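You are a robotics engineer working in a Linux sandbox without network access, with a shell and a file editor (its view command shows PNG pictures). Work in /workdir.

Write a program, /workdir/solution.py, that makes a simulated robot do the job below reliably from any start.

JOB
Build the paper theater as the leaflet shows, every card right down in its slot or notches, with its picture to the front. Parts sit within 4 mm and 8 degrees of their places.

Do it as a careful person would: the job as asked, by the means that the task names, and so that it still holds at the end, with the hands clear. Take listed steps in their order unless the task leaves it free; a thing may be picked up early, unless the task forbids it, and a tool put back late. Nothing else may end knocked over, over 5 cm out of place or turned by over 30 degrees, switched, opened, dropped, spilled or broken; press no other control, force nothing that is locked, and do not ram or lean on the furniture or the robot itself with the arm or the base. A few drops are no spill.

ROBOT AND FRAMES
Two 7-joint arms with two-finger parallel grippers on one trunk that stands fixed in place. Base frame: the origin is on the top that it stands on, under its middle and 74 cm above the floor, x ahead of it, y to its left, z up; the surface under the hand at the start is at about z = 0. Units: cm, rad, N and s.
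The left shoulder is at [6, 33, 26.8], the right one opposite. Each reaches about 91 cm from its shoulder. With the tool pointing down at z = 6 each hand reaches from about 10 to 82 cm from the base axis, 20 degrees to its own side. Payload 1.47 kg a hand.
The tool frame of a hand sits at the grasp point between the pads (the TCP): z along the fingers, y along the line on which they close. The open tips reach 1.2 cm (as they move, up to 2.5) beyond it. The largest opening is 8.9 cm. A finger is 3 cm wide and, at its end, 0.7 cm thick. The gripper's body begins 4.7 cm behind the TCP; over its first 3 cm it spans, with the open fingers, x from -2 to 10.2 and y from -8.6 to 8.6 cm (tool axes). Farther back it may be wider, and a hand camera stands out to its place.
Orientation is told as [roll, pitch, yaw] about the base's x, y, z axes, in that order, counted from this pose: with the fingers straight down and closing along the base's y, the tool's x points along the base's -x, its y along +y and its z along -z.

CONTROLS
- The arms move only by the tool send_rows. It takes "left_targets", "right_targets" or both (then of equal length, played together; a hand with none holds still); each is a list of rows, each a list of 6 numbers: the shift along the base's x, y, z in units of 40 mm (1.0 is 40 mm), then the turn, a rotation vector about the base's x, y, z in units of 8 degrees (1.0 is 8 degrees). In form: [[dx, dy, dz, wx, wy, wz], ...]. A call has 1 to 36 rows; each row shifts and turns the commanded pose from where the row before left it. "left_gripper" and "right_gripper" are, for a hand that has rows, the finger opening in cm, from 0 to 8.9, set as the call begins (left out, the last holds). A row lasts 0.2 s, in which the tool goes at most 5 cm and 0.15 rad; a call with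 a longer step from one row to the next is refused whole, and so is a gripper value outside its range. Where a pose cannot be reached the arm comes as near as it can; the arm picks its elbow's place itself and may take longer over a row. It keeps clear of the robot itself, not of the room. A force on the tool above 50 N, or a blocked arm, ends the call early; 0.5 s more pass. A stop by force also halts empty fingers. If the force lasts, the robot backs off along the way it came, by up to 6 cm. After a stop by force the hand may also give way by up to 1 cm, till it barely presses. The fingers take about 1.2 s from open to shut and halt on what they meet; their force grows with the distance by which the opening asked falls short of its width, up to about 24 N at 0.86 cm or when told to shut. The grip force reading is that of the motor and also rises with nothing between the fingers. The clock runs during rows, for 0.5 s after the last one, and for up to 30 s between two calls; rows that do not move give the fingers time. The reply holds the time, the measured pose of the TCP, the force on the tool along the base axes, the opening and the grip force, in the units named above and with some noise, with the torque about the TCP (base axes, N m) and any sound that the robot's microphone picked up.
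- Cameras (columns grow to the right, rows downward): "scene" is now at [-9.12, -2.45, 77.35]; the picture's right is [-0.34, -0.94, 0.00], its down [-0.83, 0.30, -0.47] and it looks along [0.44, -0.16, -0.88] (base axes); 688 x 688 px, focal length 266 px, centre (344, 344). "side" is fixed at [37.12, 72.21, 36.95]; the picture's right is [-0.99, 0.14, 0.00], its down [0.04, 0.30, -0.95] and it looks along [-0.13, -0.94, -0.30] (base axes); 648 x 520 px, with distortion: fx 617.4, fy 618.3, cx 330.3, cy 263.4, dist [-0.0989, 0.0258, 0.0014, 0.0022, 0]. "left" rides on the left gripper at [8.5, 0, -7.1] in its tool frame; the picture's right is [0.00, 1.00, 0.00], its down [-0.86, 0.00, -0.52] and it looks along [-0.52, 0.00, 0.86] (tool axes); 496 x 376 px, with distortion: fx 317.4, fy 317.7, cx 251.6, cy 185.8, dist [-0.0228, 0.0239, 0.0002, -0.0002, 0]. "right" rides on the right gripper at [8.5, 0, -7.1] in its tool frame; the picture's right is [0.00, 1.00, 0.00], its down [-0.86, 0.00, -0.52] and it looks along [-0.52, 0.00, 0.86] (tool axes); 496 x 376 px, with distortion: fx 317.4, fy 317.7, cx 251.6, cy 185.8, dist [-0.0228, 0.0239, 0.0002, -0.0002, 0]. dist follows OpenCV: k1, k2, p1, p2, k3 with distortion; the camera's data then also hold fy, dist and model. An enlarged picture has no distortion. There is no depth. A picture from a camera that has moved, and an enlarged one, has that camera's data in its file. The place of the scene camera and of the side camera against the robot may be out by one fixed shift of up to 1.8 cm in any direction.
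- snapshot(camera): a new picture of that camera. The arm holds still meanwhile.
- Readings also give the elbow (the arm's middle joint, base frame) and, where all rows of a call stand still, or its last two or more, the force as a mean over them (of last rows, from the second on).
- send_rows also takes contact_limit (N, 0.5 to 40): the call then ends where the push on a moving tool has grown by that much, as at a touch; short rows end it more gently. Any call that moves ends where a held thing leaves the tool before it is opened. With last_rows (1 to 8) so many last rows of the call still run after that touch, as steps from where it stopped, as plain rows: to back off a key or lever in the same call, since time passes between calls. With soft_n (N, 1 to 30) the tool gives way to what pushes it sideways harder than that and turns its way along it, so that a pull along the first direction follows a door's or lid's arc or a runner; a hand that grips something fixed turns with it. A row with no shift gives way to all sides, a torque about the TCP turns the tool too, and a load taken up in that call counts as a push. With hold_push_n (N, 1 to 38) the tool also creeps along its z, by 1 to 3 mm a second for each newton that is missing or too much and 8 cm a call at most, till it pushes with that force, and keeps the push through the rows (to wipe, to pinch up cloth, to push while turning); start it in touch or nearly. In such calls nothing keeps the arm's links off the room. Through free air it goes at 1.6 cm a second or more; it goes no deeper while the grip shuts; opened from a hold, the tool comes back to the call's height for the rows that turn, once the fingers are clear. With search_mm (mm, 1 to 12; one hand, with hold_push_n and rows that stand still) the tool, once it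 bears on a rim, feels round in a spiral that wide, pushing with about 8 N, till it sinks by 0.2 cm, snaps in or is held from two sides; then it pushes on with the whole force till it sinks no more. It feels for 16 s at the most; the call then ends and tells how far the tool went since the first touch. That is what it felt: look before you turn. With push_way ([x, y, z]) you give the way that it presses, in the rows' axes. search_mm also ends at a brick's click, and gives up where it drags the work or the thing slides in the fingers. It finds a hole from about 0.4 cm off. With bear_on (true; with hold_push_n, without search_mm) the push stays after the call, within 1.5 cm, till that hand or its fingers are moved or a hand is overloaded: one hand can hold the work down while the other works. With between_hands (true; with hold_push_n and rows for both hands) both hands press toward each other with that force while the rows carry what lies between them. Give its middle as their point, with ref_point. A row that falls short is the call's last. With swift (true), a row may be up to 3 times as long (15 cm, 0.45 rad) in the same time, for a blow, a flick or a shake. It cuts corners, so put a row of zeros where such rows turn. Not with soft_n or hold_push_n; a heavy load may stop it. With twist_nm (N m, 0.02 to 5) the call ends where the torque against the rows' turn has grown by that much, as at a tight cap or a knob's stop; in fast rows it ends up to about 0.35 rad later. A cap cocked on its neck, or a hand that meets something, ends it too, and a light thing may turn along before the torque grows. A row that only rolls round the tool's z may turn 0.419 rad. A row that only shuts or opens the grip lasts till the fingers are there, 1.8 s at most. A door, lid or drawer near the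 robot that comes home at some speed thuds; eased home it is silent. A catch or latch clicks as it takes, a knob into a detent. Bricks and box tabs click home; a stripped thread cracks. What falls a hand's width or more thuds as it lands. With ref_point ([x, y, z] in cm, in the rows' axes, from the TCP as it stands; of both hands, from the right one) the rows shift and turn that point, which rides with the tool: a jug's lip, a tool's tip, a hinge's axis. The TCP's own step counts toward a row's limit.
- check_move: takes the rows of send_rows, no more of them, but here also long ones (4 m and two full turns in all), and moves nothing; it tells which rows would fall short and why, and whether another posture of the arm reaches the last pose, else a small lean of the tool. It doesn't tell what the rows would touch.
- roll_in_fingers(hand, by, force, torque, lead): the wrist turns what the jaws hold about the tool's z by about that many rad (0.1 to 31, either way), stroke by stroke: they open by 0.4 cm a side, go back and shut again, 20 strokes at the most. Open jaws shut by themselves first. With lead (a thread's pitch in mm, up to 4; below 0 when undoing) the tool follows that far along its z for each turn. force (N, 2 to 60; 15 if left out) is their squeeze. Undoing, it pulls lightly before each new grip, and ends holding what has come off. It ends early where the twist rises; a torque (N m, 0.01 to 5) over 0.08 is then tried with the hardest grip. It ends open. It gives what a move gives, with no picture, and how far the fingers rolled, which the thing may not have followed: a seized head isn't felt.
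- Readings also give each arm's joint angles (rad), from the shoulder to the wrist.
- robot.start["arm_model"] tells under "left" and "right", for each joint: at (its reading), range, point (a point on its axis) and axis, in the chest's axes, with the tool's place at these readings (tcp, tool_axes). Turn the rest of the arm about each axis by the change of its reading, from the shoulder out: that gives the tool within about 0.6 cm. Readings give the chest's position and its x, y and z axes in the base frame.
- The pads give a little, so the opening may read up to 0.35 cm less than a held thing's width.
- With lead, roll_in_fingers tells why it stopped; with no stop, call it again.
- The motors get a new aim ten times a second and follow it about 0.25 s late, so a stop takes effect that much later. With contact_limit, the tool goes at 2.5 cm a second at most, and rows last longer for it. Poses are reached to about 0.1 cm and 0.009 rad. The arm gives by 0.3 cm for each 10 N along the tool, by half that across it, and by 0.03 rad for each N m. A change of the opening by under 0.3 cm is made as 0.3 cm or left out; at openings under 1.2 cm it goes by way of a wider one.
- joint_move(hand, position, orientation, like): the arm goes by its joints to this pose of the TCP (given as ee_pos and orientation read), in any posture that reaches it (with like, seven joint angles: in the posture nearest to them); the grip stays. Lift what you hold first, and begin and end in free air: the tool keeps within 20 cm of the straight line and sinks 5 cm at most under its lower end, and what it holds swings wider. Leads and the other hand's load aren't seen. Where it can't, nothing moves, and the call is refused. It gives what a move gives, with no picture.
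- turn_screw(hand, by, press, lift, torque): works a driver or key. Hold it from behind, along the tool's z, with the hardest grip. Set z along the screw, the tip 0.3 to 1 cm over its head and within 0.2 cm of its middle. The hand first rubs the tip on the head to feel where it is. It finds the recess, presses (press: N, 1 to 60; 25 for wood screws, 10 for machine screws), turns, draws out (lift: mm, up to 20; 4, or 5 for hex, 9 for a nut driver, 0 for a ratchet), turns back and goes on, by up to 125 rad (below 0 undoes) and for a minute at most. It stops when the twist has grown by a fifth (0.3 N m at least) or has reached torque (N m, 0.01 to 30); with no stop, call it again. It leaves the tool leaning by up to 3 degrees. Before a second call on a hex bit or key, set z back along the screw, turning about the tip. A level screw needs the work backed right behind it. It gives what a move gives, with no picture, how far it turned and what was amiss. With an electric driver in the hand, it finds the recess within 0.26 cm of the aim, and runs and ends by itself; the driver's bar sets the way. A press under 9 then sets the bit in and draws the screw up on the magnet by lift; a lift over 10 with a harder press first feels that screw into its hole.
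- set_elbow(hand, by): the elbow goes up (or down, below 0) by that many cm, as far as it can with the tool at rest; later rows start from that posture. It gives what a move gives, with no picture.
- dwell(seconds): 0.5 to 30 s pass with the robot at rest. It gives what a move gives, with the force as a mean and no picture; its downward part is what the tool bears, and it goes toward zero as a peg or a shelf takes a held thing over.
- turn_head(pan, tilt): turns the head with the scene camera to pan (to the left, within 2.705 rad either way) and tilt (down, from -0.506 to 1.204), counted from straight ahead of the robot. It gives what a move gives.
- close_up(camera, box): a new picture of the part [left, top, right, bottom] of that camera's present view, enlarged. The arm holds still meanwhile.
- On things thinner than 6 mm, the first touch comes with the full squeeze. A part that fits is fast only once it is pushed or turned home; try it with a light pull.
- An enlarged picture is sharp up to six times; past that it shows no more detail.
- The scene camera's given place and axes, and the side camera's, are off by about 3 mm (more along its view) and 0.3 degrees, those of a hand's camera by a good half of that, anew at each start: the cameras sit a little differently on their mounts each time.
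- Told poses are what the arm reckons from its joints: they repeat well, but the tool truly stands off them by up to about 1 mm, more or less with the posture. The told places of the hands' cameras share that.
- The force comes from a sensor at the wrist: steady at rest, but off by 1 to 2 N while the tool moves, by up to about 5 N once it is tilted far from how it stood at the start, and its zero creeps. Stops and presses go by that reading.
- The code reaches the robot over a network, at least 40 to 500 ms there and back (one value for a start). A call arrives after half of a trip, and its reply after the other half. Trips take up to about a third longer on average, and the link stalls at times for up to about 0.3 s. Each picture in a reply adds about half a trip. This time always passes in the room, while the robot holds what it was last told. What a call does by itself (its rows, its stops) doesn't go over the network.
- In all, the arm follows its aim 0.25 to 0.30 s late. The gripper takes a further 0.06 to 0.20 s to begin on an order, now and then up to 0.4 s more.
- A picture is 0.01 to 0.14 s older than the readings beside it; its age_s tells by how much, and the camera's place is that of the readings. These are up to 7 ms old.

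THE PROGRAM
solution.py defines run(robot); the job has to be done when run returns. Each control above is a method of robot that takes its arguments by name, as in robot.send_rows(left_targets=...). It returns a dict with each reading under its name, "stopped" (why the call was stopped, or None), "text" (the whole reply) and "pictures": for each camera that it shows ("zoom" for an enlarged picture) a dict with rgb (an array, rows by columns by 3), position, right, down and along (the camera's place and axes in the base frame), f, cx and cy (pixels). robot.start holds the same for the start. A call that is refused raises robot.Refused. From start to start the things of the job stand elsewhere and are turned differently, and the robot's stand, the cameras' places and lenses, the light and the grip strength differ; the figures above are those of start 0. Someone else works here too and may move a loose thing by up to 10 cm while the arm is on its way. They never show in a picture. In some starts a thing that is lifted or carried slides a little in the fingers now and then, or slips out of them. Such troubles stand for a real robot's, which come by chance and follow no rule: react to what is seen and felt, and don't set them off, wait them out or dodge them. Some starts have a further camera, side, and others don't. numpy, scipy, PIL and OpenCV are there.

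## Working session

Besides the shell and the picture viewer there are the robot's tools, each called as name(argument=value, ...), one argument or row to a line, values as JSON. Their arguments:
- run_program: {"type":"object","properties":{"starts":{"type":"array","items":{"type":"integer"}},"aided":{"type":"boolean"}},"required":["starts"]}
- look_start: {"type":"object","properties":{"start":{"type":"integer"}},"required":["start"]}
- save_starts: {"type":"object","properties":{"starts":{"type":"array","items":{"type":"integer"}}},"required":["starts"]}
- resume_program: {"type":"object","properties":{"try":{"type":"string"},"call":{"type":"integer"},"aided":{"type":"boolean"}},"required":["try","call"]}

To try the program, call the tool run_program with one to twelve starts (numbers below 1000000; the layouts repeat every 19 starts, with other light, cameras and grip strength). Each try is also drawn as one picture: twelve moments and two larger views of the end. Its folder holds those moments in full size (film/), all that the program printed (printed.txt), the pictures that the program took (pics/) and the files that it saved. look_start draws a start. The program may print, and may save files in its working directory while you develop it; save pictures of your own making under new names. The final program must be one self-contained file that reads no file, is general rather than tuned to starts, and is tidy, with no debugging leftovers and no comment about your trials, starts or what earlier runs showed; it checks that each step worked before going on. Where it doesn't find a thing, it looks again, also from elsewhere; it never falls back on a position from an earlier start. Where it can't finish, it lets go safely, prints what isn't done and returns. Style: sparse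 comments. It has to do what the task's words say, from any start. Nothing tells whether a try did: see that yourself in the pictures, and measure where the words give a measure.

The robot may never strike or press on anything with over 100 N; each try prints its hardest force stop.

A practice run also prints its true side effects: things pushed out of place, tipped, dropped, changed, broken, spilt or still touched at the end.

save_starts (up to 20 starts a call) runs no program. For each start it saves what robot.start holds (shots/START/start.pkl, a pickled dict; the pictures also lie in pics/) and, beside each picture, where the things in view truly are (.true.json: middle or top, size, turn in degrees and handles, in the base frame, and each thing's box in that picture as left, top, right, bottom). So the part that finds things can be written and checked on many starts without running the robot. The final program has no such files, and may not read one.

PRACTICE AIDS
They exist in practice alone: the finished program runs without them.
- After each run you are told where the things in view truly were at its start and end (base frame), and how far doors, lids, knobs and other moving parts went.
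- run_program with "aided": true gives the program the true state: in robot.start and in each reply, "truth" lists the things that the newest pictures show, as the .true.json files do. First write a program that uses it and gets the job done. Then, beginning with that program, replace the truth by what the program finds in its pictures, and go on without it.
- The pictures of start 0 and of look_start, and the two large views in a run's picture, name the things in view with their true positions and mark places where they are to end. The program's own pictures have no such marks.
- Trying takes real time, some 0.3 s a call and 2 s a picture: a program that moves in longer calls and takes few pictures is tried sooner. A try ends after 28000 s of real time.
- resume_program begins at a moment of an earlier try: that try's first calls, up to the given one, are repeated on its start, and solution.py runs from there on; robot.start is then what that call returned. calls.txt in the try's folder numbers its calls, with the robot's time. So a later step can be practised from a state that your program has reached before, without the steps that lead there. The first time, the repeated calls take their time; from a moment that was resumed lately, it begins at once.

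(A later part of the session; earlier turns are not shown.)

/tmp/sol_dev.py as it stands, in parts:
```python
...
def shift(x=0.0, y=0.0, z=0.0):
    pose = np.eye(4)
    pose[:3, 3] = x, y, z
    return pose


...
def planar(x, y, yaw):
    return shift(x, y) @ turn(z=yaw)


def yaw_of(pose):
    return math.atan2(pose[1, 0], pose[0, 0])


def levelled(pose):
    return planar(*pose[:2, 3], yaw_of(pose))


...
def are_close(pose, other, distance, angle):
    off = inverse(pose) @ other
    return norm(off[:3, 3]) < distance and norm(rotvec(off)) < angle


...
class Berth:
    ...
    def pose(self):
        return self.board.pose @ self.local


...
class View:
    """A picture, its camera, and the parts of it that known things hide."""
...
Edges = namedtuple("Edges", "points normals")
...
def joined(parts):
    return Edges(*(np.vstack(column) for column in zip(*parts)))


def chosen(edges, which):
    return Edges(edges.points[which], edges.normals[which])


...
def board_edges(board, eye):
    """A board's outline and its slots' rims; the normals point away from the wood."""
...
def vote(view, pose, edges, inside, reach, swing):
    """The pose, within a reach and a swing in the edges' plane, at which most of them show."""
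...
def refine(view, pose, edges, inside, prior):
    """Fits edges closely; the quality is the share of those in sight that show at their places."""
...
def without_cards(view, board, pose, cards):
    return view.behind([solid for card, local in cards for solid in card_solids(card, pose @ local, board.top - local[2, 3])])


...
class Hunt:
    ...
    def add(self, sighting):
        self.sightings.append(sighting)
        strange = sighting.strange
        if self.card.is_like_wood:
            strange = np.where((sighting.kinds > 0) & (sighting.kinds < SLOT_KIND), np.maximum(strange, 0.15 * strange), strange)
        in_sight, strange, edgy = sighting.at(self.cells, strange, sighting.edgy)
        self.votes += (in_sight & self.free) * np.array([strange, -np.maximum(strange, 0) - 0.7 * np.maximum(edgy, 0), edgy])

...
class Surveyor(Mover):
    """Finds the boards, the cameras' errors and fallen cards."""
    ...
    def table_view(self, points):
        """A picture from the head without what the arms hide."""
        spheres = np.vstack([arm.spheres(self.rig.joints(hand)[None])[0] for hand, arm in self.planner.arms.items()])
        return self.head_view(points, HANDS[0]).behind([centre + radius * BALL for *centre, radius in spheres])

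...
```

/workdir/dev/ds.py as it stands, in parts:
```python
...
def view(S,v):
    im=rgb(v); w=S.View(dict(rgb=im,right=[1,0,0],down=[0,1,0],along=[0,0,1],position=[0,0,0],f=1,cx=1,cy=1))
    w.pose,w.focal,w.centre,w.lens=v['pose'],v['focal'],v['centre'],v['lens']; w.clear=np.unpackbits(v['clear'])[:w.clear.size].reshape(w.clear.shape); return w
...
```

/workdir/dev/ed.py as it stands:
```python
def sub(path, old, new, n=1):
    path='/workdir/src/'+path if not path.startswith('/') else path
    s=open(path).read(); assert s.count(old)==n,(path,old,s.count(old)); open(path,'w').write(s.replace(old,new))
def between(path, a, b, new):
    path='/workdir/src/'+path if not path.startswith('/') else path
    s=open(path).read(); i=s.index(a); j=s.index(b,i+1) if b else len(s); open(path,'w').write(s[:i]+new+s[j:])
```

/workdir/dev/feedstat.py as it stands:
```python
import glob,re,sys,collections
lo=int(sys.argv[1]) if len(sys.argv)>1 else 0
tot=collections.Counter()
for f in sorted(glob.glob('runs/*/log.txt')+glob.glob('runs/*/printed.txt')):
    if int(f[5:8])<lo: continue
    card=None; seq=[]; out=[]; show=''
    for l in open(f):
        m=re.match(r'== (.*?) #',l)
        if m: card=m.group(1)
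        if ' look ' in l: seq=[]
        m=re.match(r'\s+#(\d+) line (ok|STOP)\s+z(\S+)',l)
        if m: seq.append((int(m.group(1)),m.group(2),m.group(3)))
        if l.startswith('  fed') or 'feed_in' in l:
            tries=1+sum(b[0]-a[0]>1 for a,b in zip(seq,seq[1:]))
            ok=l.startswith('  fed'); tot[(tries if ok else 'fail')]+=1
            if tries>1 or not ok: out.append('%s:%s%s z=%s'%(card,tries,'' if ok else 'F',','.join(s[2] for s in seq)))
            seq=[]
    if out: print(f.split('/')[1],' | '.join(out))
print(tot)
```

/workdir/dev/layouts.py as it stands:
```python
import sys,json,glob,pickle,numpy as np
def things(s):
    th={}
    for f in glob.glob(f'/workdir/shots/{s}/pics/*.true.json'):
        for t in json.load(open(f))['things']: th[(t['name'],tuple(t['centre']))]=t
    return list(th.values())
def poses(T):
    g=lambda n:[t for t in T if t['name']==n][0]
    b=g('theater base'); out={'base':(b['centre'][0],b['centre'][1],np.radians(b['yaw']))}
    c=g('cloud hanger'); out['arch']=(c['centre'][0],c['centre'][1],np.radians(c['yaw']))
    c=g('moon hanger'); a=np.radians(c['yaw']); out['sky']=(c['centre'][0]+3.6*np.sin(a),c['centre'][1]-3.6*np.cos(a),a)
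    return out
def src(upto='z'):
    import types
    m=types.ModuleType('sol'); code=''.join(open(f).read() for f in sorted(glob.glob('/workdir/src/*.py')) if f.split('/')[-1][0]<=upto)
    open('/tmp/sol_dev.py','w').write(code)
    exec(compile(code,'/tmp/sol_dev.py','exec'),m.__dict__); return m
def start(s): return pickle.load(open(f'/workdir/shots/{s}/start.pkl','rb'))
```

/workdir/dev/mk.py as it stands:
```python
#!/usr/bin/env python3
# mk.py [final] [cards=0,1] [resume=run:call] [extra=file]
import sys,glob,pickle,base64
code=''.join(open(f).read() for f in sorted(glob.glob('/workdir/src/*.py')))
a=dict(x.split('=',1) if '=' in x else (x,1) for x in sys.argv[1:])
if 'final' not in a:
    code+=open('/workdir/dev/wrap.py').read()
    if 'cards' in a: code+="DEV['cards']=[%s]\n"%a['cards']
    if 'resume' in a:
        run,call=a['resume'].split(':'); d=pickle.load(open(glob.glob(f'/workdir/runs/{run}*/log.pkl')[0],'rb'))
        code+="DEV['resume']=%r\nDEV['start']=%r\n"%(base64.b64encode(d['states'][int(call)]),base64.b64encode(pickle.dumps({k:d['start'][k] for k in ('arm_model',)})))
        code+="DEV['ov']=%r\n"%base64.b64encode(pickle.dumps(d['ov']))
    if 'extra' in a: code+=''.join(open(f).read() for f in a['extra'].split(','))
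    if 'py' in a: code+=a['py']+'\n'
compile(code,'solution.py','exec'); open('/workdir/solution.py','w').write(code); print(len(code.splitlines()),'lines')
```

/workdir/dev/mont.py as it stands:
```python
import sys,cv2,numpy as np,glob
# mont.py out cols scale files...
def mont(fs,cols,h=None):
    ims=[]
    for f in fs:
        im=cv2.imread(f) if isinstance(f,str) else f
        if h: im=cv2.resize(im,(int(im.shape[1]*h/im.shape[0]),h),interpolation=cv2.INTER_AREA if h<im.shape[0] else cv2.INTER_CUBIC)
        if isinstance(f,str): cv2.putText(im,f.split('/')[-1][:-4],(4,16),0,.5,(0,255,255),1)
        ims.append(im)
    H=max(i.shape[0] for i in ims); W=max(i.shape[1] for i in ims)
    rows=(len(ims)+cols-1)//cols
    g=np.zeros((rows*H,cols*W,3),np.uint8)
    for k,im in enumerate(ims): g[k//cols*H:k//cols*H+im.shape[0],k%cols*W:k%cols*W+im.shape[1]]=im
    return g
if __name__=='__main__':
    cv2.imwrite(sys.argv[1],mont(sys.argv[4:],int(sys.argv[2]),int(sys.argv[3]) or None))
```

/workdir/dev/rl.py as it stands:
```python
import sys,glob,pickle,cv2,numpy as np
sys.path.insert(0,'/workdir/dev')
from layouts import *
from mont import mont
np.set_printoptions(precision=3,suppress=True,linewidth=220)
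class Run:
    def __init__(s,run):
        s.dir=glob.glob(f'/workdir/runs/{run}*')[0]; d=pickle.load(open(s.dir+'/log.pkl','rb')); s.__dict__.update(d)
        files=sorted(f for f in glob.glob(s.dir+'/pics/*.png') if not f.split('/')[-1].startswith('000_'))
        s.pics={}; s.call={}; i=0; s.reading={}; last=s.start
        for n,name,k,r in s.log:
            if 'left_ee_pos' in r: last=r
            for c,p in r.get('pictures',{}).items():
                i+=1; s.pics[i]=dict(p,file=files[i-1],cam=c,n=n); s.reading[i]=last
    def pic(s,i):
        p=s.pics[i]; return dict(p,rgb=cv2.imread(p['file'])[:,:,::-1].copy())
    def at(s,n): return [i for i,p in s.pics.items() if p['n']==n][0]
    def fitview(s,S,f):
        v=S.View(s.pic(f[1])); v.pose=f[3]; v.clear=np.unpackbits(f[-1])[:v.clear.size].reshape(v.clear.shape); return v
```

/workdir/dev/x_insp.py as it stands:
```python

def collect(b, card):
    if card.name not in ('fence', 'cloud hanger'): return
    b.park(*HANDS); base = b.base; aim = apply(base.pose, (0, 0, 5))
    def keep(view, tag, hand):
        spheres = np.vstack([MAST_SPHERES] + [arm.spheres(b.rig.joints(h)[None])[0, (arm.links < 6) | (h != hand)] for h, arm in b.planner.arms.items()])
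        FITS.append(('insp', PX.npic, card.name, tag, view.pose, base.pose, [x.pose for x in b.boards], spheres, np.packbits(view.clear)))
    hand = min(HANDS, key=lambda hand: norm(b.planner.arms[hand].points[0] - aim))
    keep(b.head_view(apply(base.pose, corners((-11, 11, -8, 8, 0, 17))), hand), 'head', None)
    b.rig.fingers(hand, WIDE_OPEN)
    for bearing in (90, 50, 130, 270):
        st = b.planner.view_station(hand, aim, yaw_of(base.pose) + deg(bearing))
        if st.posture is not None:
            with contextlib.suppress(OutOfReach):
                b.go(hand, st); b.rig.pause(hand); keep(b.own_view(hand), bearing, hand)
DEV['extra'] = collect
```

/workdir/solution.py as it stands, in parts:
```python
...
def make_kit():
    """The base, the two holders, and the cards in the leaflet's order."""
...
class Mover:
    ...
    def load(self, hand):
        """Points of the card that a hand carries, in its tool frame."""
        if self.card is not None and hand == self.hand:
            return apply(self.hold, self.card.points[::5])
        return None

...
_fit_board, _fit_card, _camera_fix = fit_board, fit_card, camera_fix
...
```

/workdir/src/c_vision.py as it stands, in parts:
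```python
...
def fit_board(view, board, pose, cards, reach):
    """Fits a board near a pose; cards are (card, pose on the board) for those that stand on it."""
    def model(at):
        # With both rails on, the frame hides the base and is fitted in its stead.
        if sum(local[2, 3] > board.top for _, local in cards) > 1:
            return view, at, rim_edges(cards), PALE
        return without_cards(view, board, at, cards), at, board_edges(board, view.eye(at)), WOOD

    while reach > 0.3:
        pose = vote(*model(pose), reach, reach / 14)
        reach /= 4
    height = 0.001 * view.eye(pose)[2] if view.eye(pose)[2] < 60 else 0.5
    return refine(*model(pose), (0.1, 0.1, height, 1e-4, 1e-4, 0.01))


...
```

View /tmp/v.png

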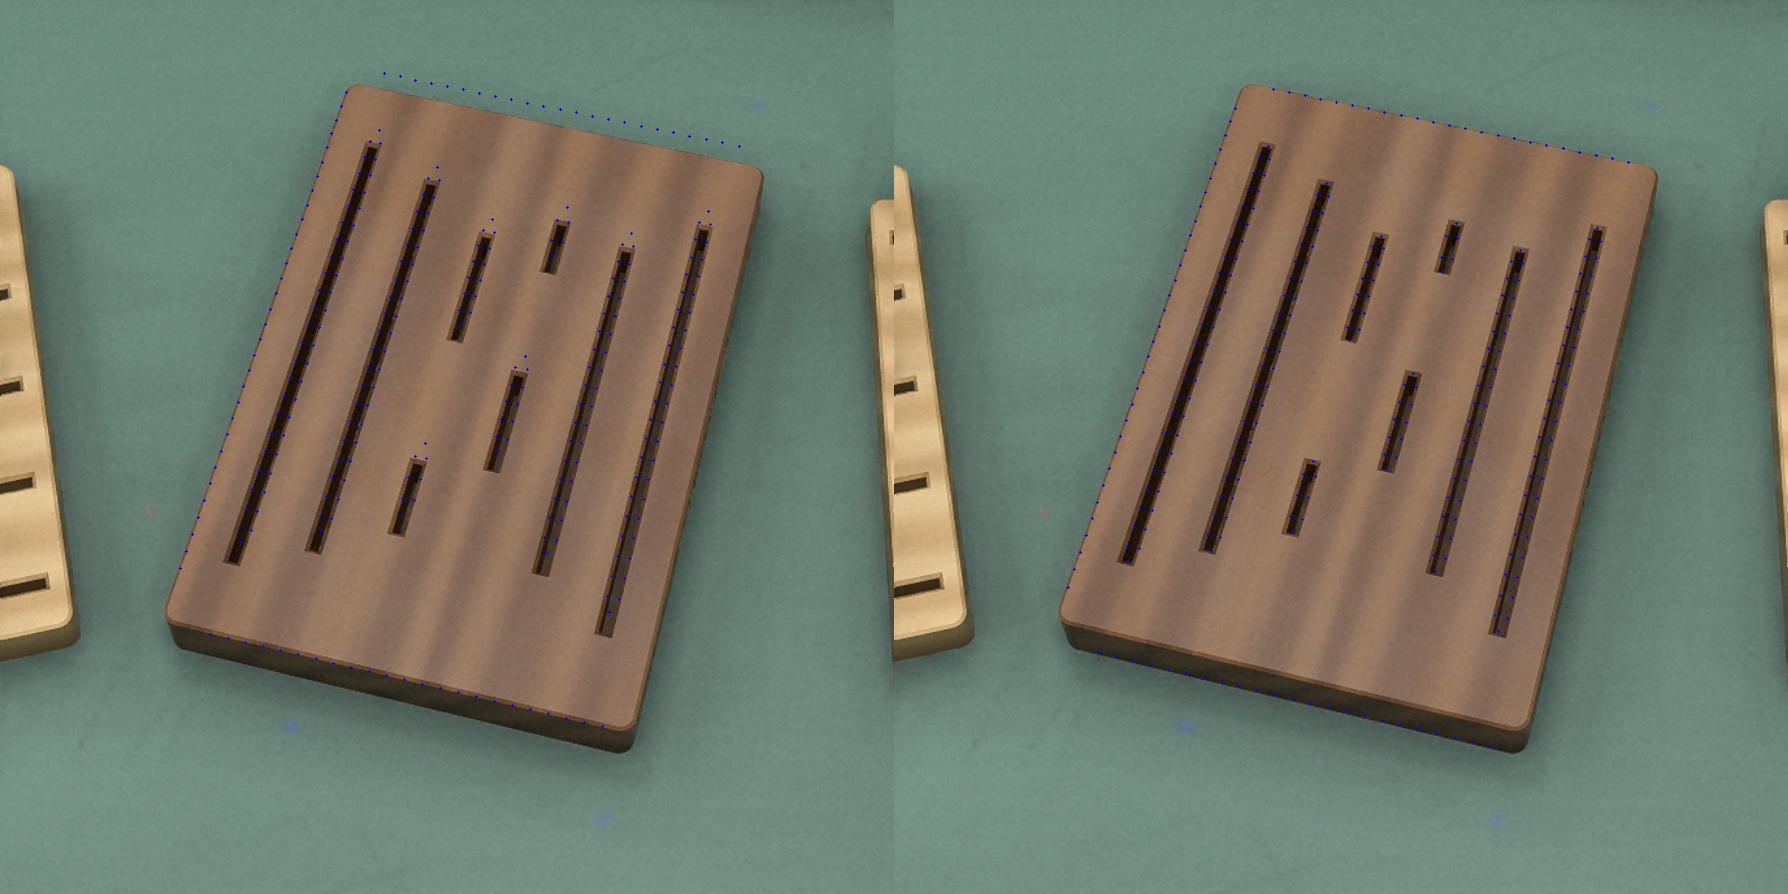

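```bash
cd /workdir; export OMP_NUM_THREADS=1 OPENBLAS_NUM_THREADS=1; cp -r src bak/src_v8; cat > dev/t_hb.py <<'E'
import sys,time; sys.path.insert(0,'dev')
from rl import *
import types
S=src(); part=int(sys.argv[1])
def fp(p): return '(%.2f %.2f %.2f %.2f°)' % (*p[:3,3], np.degrees(S.yaw_of(p)))
runs=sorted(d.split('/')[-1] for d in glob.glob('runs/0*') if glob.glob(d+'/log.pkl') and d.split('/')[-1][:3] in ('017','018','030','033'))
rng=np.random.default_rng(0)
def fitv(view,board,pose,cards,reach,both,heights):
    def model(at,b=False):
        e=S.board_edges(board,view.eye(at))
        if b:
            low=S.chosen(e,e.points[:,2]==0); e=S.joined([e,S.Edges(low.points+(0,0,board.top),low.normals)])
        return S.without_cards(view,board,at,cards),at,e,S.WOOD
    fits=[]
    for h in heights:
        eye=view.eye(pose); p=pose@S.shift(*(h*eye/eye[2])); r=reach
        while r>0.3:
            p=S.vote(*model(p,both),r,r/14); r/=4
        fits.append(S.refine(*model(p),(0.1,0.1,0.5,1e-4,1e-4,0.01)))
    return max(fits,key=lambda f:f.quality)
variants=[(False,(0,)),(True,(0,)),(False,(0,-1.2,1.2)),(True,(0,-1.2,1.2))]
for run in runs[part::2]:
    R=Run(run); rb=types.SimpleNamespace(start=R.start); B=S.Surveyor(rb); bs=dict(base=B.base,sky=B.holders[0],arch=B.holders[1]); byname={c.name:c for c in B.cards}
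    looks=[f for f in R.fits if f[0]=='board' and R.pics[f[1]]['cam']!='zoom' and f[7][1]>0.9 and f[7][2]>30 and f[6]==0]
    out=[]; seen=set()
    for f in R.fits:
        if f[0]!='board' or R.pics[f[1]]['cam']!='zoom' or f[1]>12 or (f[2],f[6]) in seen or f[7][1]<0.4: continue
        c=[g for g in looks if g[2]==f[2]]
        if not c: continue
        t=S.levelled(c[0][7][0])
        if not S.are_close(t,f[7][0],3.5,0.1): continue
        seen.add((f[2],f[6]))
        v=R.fitview(S,f); cards=[(byname[n],l) for n,l in f[5]]
        v0=S.View(R.pic(f[1])); v0.pose=f[3]
        if f[6]==2: B.head_view=lambda *a:v0; B.rig.state.update(R.reading[f[1]]); v0=B.table_view(None)
        res=[]
        gs=[S.levelled(f[7][0])@S.planar(*rng.uniform(-1,1,2),rng.uniform(-.04,.04)) for _ in range(4)]
        for both,hs in variants:
            q=[fitv(v0,bs[f[2]],g,cards,f[6],both,hs).quality for g in gs]; res.append('%.2f/%.2f'%(min(q),max(q)))
        print(run,f[2],f[6],'z%.1f'%f[7][0][2,3],' '.join(res),flush=True)
E
(python3 dev/t_hb.py 0 > /tmp/a0.txt 2>&1 & python3 dev/t_hb.py 1 > /tmp/a1.txt 2>&1; wait); cat /tmp/a0.txt /tmp/a1.txt | awk '{split($5,a,"/"); split($6,b,"/"); split($8,d,"/"); if (a[1]<0.8||b[1]<0.8||d[1]<0.8) print}'; cat /tmp/a0.txt /tmp/a1.txt | wc -l
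```

```text
018_start20 arch 2 z0.0 0.73/0.76 0.73/0.76 0.73/0.76 0.73/0.76
018_start24 sky 2 z0.0 0.54/1.00 0.54/0.99 0.54/1.00 0.54/1.00
033_start1 base 2 z0.8 0.45/0.47 0.94/0.94 0.98/0.98 0.98/0.98
033_start1 arch 2 z0.4 0.47/0.73 0.73/0.73 0.64/0.73 0.73/0.79
033_start1 base 3 z1.4 0.41/0.47 0.98/0.98 1.00/1.00 1.00/1.00
033_start2 sky 2 z0.2 0.74/0.74 0.74/0.74 0.77/0.77 0.77/0.77
033_start8 arch 2 z0.3 0.50/1.00 0.50/1.00 0.57/1.00 0.57/1.00
017_start4 arch 2 z0.0 0.70/0.74 0.68/0.70 0.72/0.76 0.68/0.76
018_start31 sky 2 z0.0 0.42/0.50 0.42/0.42 0.75/0.77 0.75/0.77
033_start7 arch 2 z0.1 0.71/0.72 0.71/0.72 0.75/0.76 0.75/0.75
033_start9 arch 2 z0.4 0.80/0.82 0.78/0.82 0.89/0.89 0.80/0.89
87
```

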